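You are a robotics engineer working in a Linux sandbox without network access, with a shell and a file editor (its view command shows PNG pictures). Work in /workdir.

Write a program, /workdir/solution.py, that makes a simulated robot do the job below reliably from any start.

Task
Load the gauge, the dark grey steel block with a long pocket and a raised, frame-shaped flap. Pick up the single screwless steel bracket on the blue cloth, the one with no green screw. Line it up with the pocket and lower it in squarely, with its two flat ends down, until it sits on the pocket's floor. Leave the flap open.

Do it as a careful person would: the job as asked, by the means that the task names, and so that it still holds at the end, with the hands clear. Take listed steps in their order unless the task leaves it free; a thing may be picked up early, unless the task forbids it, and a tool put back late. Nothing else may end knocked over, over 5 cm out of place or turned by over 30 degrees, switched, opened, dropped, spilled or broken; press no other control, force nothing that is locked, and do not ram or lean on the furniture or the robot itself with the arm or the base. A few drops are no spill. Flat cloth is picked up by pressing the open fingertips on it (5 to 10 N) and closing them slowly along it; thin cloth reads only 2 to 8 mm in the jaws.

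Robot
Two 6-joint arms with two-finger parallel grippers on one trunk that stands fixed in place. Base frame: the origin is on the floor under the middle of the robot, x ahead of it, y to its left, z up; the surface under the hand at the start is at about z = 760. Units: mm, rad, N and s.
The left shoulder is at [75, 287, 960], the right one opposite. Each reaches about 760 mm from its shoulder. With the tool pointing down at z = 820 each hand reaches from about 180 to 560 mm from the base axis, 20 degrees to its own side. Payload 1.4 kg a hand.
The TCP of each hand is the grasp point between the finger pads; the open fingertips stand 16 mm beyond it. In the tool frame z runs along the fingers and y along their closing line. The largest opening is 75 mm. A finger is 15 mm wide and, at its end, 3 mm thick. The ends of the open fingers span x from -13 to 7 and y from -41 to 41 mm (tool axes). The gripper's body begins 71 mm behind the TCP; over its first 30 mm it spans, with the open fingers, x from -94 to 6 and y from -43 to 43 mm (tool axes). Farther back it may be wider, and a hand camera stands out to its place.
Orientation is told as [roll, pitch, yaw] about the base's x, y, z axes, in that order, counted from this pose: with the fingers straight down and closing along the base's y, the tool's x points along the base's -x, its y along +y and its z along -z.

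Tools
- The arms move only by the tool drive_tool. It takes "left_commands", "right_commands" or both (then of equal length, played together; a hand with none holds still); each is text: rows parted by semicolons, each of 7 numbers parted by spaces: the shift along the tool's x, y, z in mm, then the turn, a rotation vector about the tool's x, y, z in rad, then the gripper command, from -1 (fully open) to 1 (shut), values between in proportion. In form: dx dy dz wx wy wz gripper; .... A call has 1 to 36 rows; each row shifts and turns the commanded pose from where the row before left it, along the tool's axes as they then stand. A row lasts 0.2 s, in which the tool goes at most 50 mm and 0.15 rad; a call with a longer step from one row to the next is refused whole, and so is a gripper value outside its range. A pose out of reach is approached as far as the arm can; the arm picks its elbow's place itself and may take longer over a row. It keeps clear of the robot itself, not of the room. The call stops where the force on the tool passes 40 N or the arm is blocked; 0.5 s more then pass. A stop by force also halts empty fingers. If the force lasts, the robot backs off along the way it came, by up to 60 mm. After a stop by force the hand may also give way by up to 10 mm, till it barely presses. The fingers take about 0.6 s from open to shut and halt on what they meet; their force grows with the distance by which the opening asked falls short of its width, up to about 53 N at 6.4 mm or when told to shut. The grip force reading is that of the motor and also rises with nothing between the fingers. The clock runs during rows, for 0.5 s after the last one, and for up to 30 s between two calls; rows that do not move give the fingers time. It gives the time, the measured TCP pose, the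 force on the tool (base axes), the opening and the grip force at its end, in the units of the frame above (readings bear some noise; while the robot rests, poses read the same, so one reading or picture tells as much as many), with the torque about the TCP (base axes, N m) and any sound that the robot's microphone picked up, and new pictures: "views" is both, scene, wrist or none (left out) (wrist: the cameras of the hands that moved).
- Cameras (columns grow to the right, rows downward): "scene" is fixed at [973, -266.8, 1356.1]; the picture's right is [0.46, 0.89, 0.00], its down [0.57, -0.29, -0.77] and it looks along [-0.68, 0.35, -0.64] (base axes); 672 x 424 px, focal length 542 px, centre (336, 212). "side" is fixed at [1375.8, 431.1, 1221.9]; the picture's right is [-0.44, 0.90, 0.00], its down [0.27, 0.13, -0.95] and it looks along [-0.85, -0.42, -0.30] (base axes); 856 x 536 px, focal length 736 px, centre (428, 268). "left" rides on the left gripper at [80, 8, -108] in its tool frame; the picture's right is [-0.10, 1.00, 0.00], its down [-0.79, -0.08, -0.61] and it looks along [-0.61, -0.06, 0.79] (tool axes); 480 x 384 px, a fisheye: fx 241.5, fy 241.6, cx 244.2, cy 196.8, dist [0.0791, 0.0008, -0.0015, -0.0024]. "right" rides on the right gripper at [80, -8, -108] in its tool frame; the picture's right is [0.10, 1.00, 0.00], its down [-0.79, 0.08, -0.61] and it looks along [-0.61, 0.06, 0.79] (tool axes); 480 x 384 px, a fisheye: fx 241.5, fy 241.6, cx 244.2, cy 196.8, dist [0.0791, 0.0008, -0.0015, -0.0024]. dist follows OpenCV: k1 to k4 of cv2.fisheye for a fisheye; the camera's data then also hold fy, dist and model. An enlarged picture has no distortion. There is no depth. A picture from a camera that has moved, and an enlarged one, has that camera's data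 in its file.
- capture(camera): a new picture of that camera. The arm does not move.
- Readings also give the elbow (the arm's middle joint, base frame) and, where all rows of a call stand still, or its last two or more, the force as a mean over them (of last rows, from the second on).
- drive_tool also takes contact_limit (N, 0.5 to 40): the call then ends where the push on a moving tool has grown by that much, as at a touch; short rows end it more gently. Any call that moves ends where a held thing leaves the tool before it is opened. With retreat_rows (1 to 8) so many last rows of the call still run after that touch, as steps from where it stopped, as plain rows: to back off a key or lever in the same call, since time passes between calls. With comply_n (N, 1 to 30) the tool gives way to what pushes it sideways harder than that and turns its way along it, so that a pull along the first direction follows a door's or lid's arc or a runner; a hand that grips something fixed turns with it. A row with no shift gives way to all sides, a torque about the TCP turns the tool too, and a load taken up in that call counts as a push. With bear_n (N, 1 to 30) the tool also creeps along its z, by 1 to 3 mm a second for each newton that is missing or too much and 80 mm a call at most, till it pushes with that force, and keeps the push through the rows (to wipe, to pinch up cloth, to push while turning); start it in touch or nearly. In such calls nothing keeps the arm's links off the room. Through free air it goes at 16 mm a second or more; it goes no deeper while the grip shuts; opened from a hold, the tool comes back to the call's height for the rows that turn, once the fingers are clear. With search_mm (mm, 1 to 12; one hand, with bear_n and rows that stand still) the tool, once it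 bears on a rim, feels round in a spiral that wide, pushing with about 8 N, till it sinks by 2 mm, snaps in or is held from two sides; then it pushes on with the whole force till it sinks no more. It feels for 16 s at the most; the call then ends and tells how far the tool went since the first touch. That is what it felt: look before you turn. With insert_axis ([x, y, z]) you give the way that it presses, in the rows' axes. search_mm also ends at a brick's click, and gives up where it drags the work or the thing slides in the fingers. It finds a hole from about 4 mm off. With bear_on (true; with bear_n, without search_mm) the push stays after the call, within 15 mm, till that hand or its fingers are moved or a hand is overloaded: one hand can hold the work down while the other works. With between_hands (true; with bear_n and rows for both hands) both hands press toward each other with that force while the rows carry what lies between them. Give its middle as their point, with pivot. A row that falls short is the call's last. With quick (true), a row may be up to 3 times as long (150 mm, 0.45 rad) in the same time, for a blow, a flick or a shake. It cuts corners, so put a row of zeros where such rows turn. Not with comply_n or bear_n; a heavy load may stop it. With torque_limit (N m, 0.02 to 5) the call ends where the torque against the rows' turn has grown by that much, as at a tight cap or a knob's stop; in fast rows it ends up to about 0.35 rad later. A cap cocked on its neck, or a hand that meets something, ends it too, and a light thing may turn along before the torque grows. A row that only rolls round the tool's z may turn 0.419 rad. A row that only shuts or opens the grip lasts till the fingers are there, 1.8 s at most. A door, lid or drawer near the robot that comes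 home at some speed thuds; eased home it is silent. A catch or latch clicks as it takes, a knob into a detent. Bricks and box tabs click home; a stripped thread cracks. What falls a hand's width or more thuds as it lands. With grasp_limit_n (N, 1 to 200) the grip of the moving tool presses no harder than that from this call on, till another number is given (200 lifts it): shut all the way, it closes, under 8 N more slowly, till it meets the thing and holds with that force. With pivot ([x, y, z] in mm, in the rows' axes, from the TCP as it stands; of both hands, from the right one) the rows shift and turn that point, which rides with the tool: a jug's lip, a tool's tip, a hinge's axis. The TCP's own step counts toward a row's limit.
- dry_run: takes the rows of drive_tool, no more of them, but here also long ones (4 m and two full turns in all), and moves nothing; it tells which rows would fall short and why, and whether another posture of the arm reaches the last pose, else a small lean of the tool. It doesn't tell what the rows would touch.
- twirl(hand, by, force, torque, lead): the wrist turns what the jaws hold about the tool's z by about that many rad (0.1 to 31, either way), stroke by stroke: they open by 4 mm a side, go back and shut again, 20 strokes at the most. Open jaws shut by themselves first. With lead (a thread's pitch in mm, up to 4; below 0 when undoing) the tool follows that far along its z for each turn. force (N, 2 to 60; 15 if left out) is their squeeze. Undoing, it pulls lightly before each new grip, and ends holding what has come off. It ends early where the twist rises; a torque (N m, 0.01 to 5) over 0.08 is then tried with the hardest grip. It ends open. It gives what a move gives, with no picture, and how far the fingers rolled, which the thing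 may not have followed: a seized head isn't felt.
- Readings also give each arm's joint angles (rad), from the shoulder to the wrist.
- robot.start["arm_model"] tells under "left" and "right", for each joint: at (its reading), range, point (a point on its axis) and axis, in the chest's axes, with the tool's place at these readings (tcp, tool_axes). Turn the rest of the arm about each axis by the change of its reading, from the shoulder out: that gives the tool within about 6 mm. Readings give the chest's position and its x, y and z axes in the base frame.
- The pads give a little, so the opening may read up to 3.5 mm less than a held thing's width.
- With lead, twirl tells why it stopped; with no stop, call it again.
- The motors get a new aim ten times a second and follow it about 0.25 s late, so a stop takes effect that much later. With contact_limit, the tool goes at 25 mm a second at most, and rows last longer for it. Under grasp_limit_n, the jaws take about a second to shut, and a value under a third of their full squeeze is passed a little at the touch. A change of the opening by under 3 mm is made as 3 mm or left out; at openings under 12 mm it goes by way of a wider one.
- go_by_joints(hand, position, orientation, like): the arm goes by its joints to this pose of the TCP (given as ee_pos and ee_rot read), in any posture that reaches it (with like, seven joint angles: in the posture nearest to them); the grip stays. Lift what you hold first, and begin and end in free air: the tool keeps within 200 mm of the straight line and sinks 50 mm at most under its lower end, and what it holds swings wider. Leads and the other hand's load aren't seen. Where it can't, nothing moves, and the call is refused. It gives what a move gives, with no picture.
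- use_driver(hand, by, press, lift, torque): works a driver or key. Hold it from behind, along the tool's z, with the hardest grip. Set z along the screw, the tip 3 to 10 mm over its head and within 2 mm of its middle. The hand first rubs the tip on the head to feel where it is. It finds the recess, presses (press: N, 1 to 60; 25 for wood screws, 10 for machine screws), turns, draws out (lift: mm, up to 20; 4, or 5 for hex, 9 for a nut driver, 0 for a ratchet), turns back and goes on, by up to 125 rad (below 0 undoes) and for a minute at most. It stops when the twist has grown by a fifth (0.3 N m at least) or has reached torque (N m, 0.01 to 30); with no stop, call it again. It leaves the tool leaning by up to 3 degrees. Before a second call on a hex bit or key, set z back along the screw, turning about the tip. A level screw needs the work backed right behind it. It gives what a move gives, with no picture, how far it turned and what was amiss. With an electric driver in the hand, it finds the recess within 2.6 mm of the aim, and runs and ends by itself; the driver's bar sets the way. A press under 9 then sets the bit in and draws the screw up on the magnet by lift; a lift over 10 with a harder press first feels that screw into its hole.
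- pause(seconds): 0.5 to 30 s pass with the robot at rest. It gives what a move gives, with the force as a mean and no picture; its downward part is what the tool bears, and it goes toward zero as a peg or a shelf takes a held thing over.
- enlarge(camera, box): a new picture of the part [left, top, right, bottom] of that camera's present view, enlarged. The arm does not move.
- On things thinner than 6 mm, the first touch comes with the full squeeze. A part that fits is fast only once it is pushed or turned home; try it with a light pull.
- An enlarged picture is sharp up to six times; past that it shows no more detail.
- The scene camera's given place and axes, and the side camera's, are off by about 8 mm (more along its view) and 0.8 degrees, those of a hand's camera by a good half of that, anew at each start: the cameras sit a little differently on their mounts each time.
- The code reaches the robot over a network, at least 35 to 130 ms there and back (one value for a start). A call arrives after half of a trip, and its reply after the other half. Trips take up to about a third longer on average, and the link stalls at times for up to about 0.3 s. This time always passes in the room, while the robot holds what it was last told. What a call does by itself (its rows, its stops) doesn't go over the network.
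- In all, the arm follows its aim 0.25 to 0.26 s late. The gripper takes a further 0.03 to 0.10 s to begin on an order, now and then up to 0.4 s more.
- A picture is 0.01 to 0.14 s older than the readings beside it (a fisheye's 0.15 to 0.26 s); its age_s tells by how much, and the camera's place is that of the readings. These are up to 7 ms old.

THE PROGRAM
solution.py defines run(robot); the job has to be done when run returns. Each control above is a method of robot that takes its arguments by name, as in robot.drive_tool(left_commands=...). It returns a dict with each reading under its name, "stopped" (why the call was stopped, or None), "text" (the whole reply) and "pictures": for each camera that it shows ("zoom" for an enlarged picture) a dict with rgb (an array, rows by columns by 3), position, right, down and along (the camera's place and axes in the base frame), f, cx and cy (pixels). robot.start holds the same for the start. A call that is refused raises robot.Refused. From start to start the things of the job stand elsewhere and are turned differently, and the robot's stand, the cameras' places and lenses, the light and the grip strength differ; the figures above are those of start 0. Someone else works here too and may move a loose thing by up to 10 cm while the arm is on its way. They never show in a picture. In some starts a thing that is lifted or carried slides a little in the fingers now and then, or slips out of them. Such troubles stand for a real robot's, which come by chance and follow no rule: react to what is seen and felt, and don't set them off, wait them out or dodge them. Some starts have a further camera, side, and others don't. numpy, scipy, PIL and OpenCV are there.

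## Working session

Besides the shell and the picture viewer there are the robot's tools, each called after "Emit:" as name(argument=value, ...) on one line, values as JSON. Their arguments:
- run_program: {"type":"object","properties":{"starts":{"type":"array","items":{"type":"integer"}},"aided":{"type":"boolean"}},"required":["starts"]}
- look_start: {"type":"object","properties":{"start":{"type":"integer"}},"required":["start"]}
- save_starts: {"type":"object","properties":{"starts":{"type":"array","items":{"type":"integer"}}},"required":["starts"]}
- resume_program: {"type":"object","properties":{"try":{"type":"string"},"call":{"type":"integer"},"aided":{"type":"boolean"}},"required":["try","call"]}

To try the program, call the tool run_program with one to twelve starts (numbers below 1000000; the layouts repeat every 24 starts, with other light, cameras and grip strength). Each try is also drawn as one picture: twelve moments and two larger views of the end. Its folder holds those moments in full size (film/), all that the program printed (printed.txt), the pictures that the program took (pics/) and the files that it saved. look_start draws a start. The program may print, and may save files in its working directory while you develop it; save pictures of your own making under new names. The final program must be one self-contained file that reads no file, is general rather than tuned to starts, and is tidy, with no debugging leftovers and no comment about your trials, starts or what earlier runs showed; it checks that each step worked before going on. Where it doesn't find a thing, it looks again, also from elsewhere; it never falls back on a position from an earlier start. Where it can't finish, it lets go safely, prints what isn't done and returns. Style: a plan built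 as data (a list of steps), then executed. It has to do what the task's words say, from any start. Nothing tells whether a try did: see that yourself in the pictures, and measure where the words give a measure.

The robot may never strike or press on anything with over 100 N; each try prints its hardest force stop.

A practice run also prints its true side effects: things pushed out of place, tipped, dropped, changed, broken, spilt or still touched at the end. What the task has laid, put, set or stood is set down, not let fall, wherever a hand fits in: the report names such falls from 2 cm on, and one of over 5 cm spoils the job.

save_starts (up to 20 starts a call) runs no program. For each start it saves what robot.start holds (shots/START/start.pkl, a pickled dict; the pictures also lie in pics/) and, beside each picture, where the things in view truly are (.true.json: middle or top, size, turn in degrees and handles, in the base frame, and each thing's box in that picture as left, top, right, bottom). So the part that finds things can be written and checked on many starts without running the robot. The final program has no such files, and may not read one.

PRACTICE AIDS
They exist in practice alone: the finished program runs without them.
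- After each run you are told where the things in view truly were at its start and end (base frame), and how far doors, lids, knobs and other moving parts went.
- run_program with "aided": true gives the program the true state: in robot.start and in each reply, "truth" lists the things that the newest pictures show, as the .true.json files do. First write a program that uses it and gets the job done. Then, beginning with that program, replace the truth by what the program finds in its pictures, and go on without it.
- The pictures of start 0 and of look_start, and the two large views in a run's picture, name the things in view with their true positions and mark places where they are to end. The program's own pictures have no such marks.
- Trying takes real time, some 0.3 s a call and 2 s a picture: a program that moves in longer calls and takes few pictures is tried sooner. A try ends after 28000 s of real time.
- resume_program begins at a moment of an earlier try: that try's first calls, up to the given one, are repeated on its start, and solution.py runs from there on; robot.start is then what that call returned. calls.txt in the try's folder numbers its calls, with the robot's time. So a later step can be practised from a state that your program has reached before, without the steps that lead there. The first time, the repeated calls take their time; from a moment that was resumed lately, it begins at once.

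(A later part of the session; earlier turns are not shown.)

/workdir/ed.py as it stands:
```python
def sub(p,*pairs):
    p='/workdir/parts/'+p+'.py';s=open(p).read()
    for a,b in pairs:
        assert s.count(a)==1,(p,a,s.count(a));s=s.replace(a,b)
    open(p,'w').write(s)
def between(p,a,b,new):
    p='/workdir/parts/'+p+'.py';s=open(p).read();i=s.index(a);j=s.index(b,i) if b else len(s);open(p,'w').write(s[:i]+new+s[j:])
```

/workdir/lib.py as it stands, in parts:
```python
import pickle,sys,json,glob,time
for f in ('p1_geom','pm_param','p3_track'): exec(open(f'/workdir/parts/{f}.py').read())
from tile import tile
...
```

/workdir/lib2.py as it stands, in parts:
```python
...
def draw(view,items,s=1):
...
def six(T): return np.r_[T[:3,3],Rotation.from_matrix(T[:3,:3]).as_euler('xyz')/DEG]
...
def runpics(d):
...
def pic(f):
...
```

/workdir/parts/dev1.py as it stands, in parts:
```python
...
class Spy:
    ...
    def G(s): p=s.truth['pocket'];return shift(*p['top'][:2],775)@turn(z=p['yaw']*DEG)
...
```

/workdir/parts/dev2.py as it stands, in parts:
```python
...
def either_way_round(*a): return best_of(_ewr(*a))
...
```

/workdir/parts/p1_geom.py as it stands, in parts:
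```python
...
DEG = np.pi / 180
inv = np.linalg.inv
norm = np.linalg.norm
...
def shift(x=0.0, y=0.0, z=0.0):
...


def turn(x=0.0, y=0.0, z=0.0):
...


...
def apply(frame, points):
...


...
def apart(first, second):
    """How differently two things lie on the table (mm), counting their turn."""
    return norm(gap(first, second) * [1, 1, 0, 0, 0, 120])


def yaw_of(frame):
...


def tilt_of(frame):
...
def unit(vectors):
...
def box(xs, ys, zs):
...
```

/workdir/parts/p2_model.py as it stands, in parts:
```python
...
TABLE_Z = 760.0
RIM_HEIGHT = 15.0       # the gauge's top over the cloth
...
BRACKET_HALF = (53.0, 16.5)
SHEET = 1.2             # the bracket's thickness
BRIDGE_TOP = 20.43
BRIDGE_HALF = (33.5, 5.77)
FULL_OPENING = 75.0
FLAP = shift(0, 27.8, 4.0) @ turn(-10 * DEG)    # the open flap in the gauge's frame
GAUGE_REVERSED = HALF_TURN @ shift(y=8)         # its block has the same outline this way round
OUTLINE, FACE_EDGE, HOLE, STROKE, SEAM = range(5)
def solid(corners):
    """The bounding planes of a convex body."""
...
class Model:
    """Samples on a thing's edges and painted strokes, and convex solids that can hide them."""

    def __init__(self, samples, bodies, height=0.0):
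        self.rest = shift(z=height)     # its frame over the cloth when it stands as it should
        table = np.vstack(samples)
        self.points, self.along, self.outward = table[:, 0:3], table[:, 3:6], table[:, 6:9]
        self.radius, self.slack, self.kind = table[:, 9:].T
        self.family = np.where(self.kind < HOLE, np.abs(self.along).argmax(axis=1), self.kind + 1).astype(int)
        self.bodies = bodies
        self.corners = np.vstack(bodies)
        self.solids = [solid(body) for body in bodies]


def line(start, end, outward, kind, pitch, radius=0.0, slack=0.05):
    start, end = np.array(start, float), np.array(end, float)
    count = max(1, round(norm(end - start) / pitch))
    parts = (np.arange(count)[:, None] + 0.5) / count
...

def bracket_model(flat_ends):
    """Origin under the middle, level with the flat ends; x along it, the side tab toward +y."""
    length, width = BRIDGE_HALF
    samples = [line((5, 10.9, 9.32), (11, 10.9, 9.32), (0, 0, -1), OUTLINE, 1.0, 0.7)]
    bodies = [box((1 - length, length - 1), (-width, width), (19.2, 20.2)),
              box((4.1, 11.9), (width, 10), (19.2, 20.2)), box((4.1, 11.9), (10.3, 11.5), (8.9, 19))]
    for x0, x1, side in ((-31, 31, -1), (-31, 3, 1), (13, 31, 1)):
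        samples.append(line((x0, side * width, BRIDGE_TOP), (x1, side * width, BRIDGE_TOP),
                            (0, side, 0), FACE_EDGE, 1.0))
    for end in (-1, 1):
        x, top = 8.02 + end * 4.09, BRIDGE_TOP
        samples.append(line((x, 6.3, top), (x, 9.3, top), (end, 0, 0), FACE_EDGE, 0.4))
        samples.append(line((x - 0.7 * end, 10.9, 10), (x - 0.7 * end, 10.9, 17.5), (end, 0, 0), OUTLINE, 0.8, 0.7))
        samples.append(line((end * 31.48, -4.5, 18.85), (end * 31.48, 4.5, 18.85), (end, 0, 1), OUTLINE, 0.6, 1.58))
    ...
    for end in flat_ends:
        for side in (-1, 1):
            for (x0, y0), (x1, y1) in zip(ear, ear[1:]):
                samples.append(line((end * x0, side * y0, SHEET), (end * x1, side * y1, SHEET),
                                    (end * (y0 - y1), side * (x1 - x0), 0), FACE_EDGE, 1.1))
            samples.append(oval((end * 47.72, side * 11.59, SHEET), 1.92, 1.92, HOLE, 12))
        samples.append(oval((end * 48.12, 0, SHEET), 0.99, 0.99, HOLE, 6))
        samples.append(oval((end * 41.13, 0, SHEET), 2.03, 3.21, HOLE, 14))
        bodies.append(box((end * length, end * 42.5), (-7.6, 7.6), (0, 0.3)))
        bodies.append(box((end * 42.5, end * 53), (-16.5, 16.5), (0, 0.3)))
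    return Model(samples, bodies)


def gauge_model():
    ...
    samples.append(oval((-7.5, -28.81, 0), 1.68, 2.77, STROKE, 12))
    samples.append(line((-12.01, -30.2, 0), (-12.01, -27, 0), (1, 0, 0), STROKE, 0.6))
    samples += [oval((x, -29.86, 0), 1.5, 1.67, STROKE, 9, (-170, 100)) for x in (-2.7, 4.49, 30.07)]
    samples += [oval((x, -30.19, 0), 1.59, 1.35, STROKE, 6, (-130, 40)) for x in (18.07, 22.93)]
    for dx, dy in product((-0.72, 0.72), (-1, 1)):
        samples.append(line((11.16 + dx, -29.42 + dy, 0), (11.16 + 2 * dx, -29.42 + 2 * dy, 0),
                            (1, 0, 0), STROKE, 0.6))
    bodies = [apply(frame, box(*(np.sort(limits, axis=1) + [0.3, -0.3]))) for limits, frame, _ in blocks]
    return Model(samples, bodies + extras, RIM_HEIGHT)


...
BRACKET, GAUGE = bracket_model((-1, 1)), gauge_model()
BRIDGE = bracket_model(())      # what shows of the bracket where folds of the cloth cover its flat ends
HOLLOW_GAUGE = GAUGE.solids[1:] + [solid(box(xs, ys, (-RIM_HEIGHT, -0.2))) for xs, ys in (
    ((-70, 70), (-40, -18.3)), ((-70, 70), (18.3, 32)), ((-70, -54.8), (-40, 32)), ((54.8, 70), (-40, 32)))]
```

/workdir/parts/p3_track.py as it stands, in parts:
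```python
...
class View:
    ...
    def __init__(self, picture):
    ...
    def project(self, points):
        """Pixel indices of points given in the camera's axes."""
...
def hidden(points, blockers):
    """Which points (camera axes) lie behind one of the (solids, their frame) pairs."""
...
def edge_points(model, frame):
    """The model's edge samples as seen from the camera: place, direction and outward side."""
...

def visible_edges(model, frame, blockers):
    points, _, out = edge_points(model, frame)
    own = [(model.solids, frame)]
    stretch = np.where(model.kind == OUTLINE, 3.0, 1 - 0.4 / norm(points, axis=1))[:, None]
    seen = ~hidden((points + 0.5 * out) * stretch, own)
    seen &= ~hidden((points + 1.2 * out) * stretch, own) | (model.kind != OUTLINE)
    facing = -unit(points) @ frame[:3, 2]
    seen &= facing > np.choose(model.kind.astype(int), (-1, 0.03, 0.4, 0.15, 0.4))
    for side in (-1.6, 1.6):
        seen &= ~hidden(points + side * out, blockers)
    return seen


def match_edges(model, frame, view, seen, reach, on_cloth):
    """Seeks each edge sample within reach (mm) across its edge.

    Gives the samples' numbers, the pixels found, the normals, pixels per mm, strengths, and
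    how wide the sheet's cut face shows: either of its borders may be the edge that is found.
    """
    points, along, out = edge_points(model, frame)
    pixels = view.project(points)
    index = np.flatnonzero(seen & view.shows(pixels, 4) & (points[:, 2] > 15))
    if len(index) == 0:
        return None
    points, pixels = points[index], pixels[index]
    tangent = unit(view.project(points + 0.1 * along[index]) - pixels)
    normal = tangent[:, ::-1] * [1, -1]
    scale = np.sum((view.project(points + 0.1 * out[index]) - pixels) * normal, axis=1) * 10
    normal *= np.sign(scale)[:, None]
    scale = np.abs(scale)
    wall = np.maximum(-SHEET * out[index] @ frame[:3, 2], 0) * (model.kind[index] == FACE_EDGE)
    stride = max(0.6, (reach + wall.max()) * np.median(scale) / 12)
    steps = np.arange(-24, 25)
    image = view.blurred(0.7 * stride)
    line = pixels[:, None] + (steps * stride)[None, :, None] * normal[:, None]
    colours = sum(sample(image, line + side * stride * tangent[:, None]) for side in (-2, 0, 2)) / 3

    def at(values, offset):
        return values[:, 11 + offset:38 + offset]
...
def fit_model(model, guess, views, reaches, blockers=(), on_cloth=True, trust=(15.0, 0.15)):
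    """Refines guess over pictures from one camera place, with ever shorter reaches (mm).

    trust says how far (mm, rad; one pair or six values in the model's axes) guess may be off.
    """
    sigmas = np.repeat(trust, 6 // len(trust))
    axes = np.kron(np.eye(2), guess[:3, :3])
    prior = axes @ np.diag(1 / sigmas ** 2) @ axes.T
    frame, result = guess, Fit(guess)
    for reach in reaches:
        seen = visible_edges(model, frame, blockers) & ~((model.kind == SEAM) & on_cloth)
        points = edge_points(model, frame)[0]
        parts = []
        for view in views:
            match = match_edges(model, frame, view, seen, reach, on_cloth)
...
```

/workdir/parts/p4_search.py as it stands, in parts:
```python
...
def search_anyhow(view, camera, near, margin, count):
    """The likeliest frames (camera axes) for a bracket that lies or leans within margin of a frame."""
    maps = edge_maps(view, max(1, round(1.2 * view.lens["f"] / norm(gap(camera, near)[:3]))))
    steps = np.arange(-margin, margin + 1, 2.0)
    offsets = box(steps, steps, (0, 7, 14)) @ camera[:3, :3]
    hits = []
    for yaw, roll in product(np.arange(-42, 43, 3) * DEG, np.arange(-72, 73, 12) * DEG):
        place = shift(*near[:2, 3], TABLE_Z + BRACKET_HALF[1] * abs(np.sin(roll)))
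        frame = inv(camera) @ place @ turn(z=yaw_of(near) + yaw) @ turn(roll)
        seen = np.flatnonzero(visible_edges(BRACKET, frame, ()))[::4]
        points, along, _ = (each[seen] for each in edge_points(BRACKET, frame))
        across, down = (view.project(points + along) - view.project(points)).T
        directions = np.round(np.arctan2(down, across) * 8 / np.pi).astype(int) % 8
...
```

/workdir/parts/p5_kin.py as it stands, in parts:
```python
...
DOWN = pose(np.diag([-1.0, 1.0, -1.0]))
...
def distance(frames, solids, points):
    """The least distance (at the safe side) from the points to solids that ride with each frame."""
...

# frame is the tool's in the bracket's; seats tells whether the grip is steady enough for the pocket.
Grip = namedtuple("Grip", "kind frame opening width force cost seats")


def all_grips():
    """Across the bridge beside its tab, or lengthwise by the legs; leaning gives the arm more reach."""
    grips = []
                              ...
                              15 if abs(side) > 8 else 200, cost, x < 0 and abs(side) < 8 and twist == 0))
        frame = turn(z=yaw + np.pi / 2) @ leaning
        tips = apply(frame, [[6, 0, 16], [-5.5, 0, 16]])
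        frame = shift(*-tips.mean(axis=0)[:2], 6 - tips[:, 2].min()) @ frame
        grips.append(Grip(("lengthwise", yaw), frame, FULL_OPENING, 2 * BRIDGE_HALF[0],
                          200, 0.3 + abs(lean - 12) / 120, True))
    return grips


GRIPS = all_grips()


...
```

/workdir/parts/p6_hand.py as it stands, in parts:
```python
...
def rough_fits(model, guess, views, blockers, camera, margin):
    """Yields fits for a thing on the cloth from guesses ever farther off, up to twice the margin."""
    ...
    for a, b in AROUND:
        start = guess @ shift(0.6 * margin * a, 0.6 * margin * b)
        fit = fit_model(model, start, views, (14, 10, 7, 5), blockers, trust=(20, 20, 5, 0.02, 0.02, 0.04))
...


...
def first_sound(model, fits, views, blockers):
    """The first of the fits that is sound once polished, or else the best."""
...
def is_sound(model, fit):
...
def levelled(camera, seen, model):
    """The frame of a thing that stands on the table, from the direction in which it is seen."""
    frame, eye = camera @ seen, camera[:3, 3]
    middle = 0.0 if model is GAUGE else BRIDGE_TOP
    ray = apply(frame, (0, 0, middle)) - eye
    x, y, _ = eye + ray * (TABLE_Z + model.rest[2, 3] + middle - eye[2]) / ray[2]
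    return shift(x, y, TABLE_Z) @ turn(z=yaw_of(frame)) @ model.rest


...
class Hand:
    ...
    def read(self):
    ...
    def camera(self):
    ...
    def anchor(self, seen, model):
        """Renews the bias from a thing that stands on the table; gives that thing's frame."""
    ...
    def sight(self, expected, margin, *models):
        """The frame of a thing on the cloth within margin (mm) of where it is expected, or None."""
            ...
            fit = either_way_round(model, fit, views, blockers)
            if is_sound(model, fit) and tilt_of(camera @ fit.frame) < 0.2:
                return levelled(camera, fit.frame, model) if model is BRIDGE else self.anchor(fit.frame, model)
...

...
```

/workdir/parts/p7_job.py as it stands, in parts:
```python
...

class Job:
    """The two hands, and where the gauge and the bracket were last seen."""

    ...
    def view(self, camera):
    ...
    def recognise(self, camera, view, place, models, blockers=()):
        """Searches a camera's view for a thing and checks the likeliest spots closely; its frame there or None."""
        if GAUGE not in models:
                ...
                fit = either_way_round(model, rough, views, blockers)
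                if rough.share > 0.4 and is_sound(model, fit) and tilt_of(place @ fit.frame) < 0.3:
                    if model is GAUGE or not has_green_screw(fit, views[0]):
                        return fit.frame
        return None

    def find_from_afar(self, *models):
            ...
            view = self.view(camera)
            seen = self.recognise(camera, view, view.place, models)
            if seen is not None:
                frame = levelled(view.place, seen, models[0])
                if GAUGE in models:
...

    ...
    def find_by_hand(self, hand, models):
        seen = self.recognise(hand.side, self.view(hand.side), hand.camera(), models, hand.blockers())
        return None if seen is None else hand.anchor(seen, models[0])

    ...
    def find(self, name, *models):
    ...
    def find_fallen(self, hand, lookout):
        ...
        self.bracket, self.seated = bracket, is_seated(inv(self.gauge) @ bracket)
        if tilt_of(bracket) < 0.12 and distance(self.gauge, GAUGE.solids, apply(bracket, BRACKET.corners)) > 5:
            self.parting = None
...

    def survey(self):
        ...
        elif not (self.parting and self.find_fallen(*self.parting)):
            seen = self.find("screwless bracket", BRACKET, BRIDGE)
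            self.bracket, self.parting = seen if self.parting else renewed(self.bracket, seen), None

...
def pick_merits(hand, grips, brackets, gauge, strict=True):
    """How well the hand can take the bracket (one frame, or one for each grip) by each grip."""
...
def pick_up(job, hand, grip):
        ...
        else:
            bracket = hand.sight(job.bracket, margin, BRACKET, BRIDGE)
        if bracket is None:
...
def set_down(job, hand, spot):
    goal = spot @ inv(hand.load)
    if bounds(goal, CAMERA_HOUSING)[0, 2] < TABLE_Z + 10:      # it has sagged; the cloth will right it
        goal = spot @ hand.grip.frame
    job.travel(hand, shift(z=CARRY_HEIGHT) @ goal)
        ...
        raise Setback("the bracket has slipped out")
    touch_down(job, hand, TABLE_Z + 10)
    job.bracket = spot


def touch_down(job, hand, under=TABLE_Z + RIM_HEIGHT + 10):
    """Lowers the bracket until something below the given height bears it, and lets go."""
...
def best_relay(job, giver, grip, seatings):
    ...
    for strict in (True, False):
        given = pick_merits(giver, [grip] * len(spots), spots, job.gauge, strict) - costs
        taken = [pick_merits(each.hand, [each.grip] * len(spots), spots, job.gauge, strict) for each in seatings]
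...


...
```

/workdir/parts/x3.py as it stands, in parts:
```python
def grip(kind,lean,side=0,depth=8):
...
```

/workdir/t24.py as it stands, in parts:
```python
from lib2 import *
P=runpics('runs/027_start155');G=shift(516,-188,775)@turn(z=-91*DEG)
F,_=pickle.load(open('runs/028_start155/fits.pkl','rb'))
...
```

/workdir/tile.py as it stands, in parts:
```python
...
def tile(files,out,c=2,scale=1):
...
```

```bash
cd /workdir && cat > e.py <<'E'
from ed import *
sub('p2_model',
('''    def __init__(self, samples, bodies, height=0.0):
        self.rest = shift(z=height)     # its frame over the cloth when it stands as it should
        table = np.vstack(samples)
''','''    def __init__(self, samples, bodies, rest=np.eye(4)):
        self.rest = rest        # its frame over the cloth
        upper = np.vstack(samples)
        under = upper[np.isin(upper[:, -1], (FACE_EDGE, HOLE))]     # a sheet has the same edges on its underside
        under[:, 2] -= SHEET
        table, self.face = np.vstack([upper, under]), np.repeat((1, -1), (len(upper), len(under)))
'''),
('''def bracket_model(flat_ends):''','''def on_edge(roll):
    """The bracket's frame over the cloth when it is rolled onto the edges of its flat ends."""
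    return shift(z=BRACKET_HALF[1] * abs(np.sin(roll)) + SHEET * max(0.0, -np.cos(roll))) @ turn(roll)


def bracket_model(flat_ends, roll=0.0):'''),
('''(-width, width), (19.2, 20.2)),
              box((4.1, 11.9), (width, 10), (19.2, 20.2))''','''(-width, width), (19.45, 20.2)),
              box((4.1, 11.9), (width, 10), (19.45, 20.2))'''),
('''(-7.6, 7.6), (0, 0.3)))''','''(-7.6, 7.6), (0.5, 0.7)))'''),
('''(-16.5, 16.5), (0, 0.3)))
    return Model(samples, bodies)''','''(-16.5, 16.5), (0.5, 0.7)))
    return Model(samples, bodies, on_edge(roll))'''),
('bodies + extras, RIM_HEIGHT)','bodies + extras, shift(z=RIM_HEIGHT))'),
('''FULL_OPENING = 75.0
''','''SIDE_ROLLS = (119 * DEG, -105 * DEG)            # the bracket on its side, with the tab up or down
FULL_OPENING = 75.0
'''),
('''HOLLOW_GAUGE =''','''BRACKETS = (BRACKET, *(bracket_model((-1, 1), roll) for roll in SIDE_ROLLS), BRIDGE)
HOLLOW_GAUGE ='''),
('''        self.solids = [solid(body) for body in bodies]
''','''        self.solids = [solid(body) for body in bodies]

    def tilt(self, frame):
        """How far (rad) a frame is tilted from the way that this model rests."""
        return tilt_of(frame @ inv(self.rest))
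'''))
s=open('parts/p3_track.py').read();a=s.index('def visible_edges');b=s.index('def match_edges')
s=s[:a]+'''def visible_edges(model, frame, blockers):
    points, _, out = edge_points(model, frame)
    facing = -model.face * (unit(points) @ frame[:3, 2])
    result = facing > np.choose(model.kind.astype(int), (-1, 0.03, 0.4, 0.15, 0.4))
    points, out, outline = points[result], out[result], model.kind[result] == OUTLINE
    own = [(model.solids, frame)]
    stretch = np.where(outline, 3.0, 1 - 0.4 / norm(points, axis=1))[:, None]
    seen = ~hidden((points + 0.5 * out) * stretch, own)
    seen &= ~hidden((points + 1.2 * out) * stretch, own) | ~outline
    for side in (-1.6, 1.6):
        seen &= ~hidden(points + side * out, blockers)
    result[result.copy()] = seen
    return result


'''+s[b:]
s=s.replace("result[result.copy()] = seen","result[np.flatnonzero(result)] = seen")
open('parts/p3_track.py','w').write(s)
sub('p3_track',
('''    wall = np.maximum(-SHEET * out[index] @ frame[:3, 2], 0) * (model.kind[index] == FACE_EDGE)''',
 '''    wall = (SHEET * np.maximum(-model.face * (out @ frame[:3, 2]), 0) * (model.kind == FACE_EDGE))[index]'''),
("one pair or six values in the model's axes)","one pair or six values, the third and sixth upright)"),
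("    trust says how far (mm, rad; one pair or six values, the third and sixth upright) guess may be off.","    trust says how far guess may be off (mm, rad): one pair, or six values in axes whose z is upright."),
("np.kron(np.eye(2), guess[:3, :3])","np.kron(np.eye(2), (guess @ inv(model.rest))[:3, :3])"))
sub('p4_search',
('''np.arange(-72, 73, 12) * DEG):
        place = shift(*near[:2, 3], TABLE_Z + BRACKET_HALF[1] * abs(np.sin(roll)))
        frame = inv(camera) @ place @ turn(z=yaw_of(near) + yaw) @ turn(roll)
''','''np.arange(-120, 121, 12) * DEG):
        frame = inv(camera) @ shift(*near[:2, 3], TABLE_Z) @ turn(z=yaw_of(near) + yaw) @ on_edge(roll)
'''))
sub('p5_kin',
('''# frame is the tool's in the bracket's; seats tells whether the grip is steady enough for the pocket.
Grip = namedtuple("Grip", "kind frame opening width force cost seats")


def all_grips():''','''# frame is the tool's in the bracket's; seats tells whether the grip is steady enough for the pocket;
# laid is the bracket's frame over the cloth when this grip lets go of it there.
Grip = namedtuple("Grip", "kind frame opening width force cost seats laid", defaults=(np.eye(4),))


def over_tips(attitude, place):
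    """The tool frame whose fingertips have their middle over the place and reach down to it."""
    tips = apply(attitude, [[6, 0, 16], [-5.5, 0, 16]])
    return shift(*place - np.r_[tips.mean(axis=0)[:2], tips[:, 2].min()]) @ attitude


def upright_grips():'''),
('''        frame = turn(z=yaw + np.pi / 2) @ leaning
        tips = apply(frame, [[6, 0, 16], [-5.5, 0, 16]])
        frame = shift(*-tips.mean(axis=0)[:2], 6 - tips[:, 2].min()) @ frame
''','''        frame = over_tips(turn(z=yaw + np.pi / 2) @ leaning, (0, 0, 6))
'''),
('''GRIPS = all_grips()
''','''def righting_grips():
    """For a bracket on its side, by the legs.

    The hand leans toward the bridge to take it and the other way to set it down on the edges of
    its flat ends, from where it rocks onto them.
    """
    grips = []
    for roll, (lean, back) in product(SIDE_ROLLS, ((46, 36), (42, 36), (-29, 50), (-24, 50))):
        side, rest = np.sign(roll), on_edge(roll)
        attitude = turn(z=side * np.sign(lean) * np.pi / 2) @ DOWN @ turn(y=-lean * DEG)
        frame = inv(rest) @ over_tips(attitude, apply(rest, (0, 0, 15)) - (0, 0, 5))
        left = roll - side * (abs(lean) + back) * DEG
        grips.append(Grip(("righting", lean > 0), frame, FULL_OPENING, 2 * BRIDGE_HALF[0],
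                          200, 2 * abs(left), False, on_edge(left)))
    return grips


GRIPS = upright_grips() + righting_grips()
'''))
sub('p6_hand',
("start = guess @ shift(0.6 * margin * a, 0.6 * margin * b)","start = guess @ inv(model.rest) @ shift(0.6 * margin * a, 0.6 * margin * b) @ model.rest"),
('''    frame, eye = camera @ seen, camera[:3, 3]
    middle = 0.0 if model is GAUGE else BRIDGE_TOP
    ray = apply(frame, (0, 0, middle)) - eye
    x, y, _ = eye + ray * (TABLE_Z + model.rest[2, 3] + middle - eye[2]) / ray[2]
    return shift(x, y, TABLE_Z) @ turn(z=yaw_of(frame)) @ model.rest
''','''    ground, eye = camera @ seen @ inv(model.rest), camera[:3, 3]
    middle = RIM_HEIGHT if model is GAUGE else BRIDGE_TOP
    ray = apply(ground, (0, 0, middle)) - eye
    x, y, _ = eye + ray * (TABLE_Z + middle - eye[2]) / ray[2]
    return shift(x, y, TABLE_Z) @ turn(z=yaw_of(ground)) @ model.rest
'''),
("if is_sound(model, fit) and tilt_of(camera @ fit.frame) < 0.2:","if is_sound(model, fit) and model.tilt(camera @ fit.frame) < 0.2:"))
sub('p1_geom',("[1, 1, 0, 0, 0, 120]","[1, 1, 0, 30, 30, 120]"))
sub('p7_job',
('''checks the likeliest spots closely; its frame there or None."""''','''checks the likeliest spots closely.

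        Gives its frame in the camera's axes and the model that fits, or None twice.
        """'''),
("tilt_of(place @ fit.frame) < 0.3:","model.tilt(place @ fit.frame) < 0.3:"),
('''                        return fit.frame
        return None
''','''                        return fit.frame, model
        return None, None
'''),
("seen = self.recognise(camera, view, view.place, models)","seen, model = self.recognise(camera, view, view.place, models)"),
("levelled(view.place, seen, models[0])","levelled(view.place, seen, model)"),
("seen = self.recognise(hand.side,","seen, model = self.recognise(hand.side,"),
("hand.anchor(seen, models[0])","hand.anchor(seen, model)"),
('''        if tilt_of(bracket) < 0.12 and distance(''','''        if resting(bracket, 0.12) and distance('''),
('self.find("screwless bracket", BRACKET, BRIDGE)','self.find("screwless bracket", *BRACKETS)'),
("hand.sight(job.bracket, margin, BRACKET, BRIDGE)","hand.sight(job.bracket, margin, *resting(job.bracket, 1.0))"),
('''class Job:''','''def resting(bracket, tilt):
    """The models that rest as the bracket does, within that tilt."""
    return [model for model in BRACKETS if model.tilt(bracket) < tilt]


class Job:'''),
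('''    goal = spot @ inv(hand.load)
''','''    laid = spot @ hand.grip.laid
    goal = laid @ inv(hand.load)
'''),
("goal = spot @ hand.grip.frame","goal = laid @ hand.grip.frame"),
("touch_down(job, hand, TABLE_Z + 10)","touch_down(job, hand, laid[2, 3] + 10)"),
("pick_merits(giver, [grip] * len(spots), spots, job.gauge, strict)","pick_merits(giver, [grip] * len(spots), spots @ grip.laid, job.gauge, strict)"),
)
E
python3 e.py; cat > t26.py <<'E'
from lib2 import *
ims=[]
for d,T,ns in (('027_start155',(328,-73,-120),(201,203,212)),('027_start150',(350,-106,155),None)):
    P=runpics('runs/'+d);k=0;seenpos=[]
    for n in ns or [n for n in P if 82<n<260]:
        v=pic(P[n]);G=shift(T[0],T[1],760)@turn(z=T[2]*DEG);c=(inv(v.place)@G)[:3,3]
        if not ns and ('zoom' not in P[n] or norm(v.project(c)-v.size/2)>90 or any(norm(p-v.place[:3,3])<30 for p in seenpos)): continue
        seenpos.append(v.place[:3,3]);fs=[]
        for m in BRACKETS:
            g=inv(v.place)@G@shift(y=-apply(m.rest,(0,0,10))[1])@m.rest;t=time.time()
            f=first_sound(m,rough_fits(m,g,[v],[],v.place,25),[v],[]);f=either_way_round(m,f,[v],[]);fs.append((f.share,m,f))
            print(d,n,BRACKETS.index(m),'%.2f/%d'%f[1:],is_sound(m,f),'tilt %.0f'%(m.tilt(v.place@f.frame)/DEG),six(v.place@f.frame).round(),'%.1fs'%(time.time()-t))
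        _,m,f=max(fs[:3],key=lambda x:x[0]);ims.append(draw(v,[(m,f.frame,[])],480/v.size[0]))
tile(ims[:8],'v/m.png',4)
E
python3 t26.py
```

```text
027_start155 201 0 0.57/275 False tilt 28 [ 321.  -82.  757.   28.   -3. -120.] 1.1s
027_start155 201 1 0.96/431 True tilt 5 [ 327.  -85.  776.  117.   -4. -119.] 0.3s
027_start155 201 2 0.96/431 True tilt 138 [ 327.  -85.  776.  117.   -4. -119.] 0.7s
027_start155 201 3 0.70/154 False tilt 26 [ 320.  -78.  749.   26.   -1. -121.] 0.5s
027_start155 203 0 0.31/149 False tilt 6 [303. -81. 765.   6.   1.  61.] 1.0s
027_start155 203 1 0.98/387 True tilt 1 [ 329.  -74.  793.  119.   -1. -120.] 0.3s
027_start155 203 2 0.98/387 True tilt 136 [ 329.  -74.  793.  119.   -1. -120.] 0.8s
027_start155 203 3 0.44/100 False tilt 11 [308. -72. 767.  11.   3.  62.] 0.6s
027_start155 212 0 0.31/132 False tilt 9 [ 317.  -83.  760.   -9.   -0. -121.] 1.1s
027_start155 212 1 0.98/389 True tilt 1 [ 329.  -79.  780.  119.   -0. -120.] 0.1s
027_start155 212 2 0.98/389 True tilt 136 [ 329.  -79.  780.  119.   -0. -120.] 1.0s
027_start155 212 3 0.33/79 False tilt 4 [327. -88. 759.   0.  -4.  53.] 0.6s
027_start150 98 0 0.39/126 False tilt 1 [362. -67. 764.   1.  -1.  61.] 1.0s
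027_start150 98 1 0.72/352 True tilt 1 [ 341. -119.  775.  120.    1.  155.] 1.1s
027_start150 98 2 0.34/150 False tilt 6 [ 358.  -96.  779. -111.   -1.  151.] 1.1s
027_start150 98 3 0.41/99 False tilt 12 [379. -58. 772.  -9.  -8.  52.] 0.6s
```

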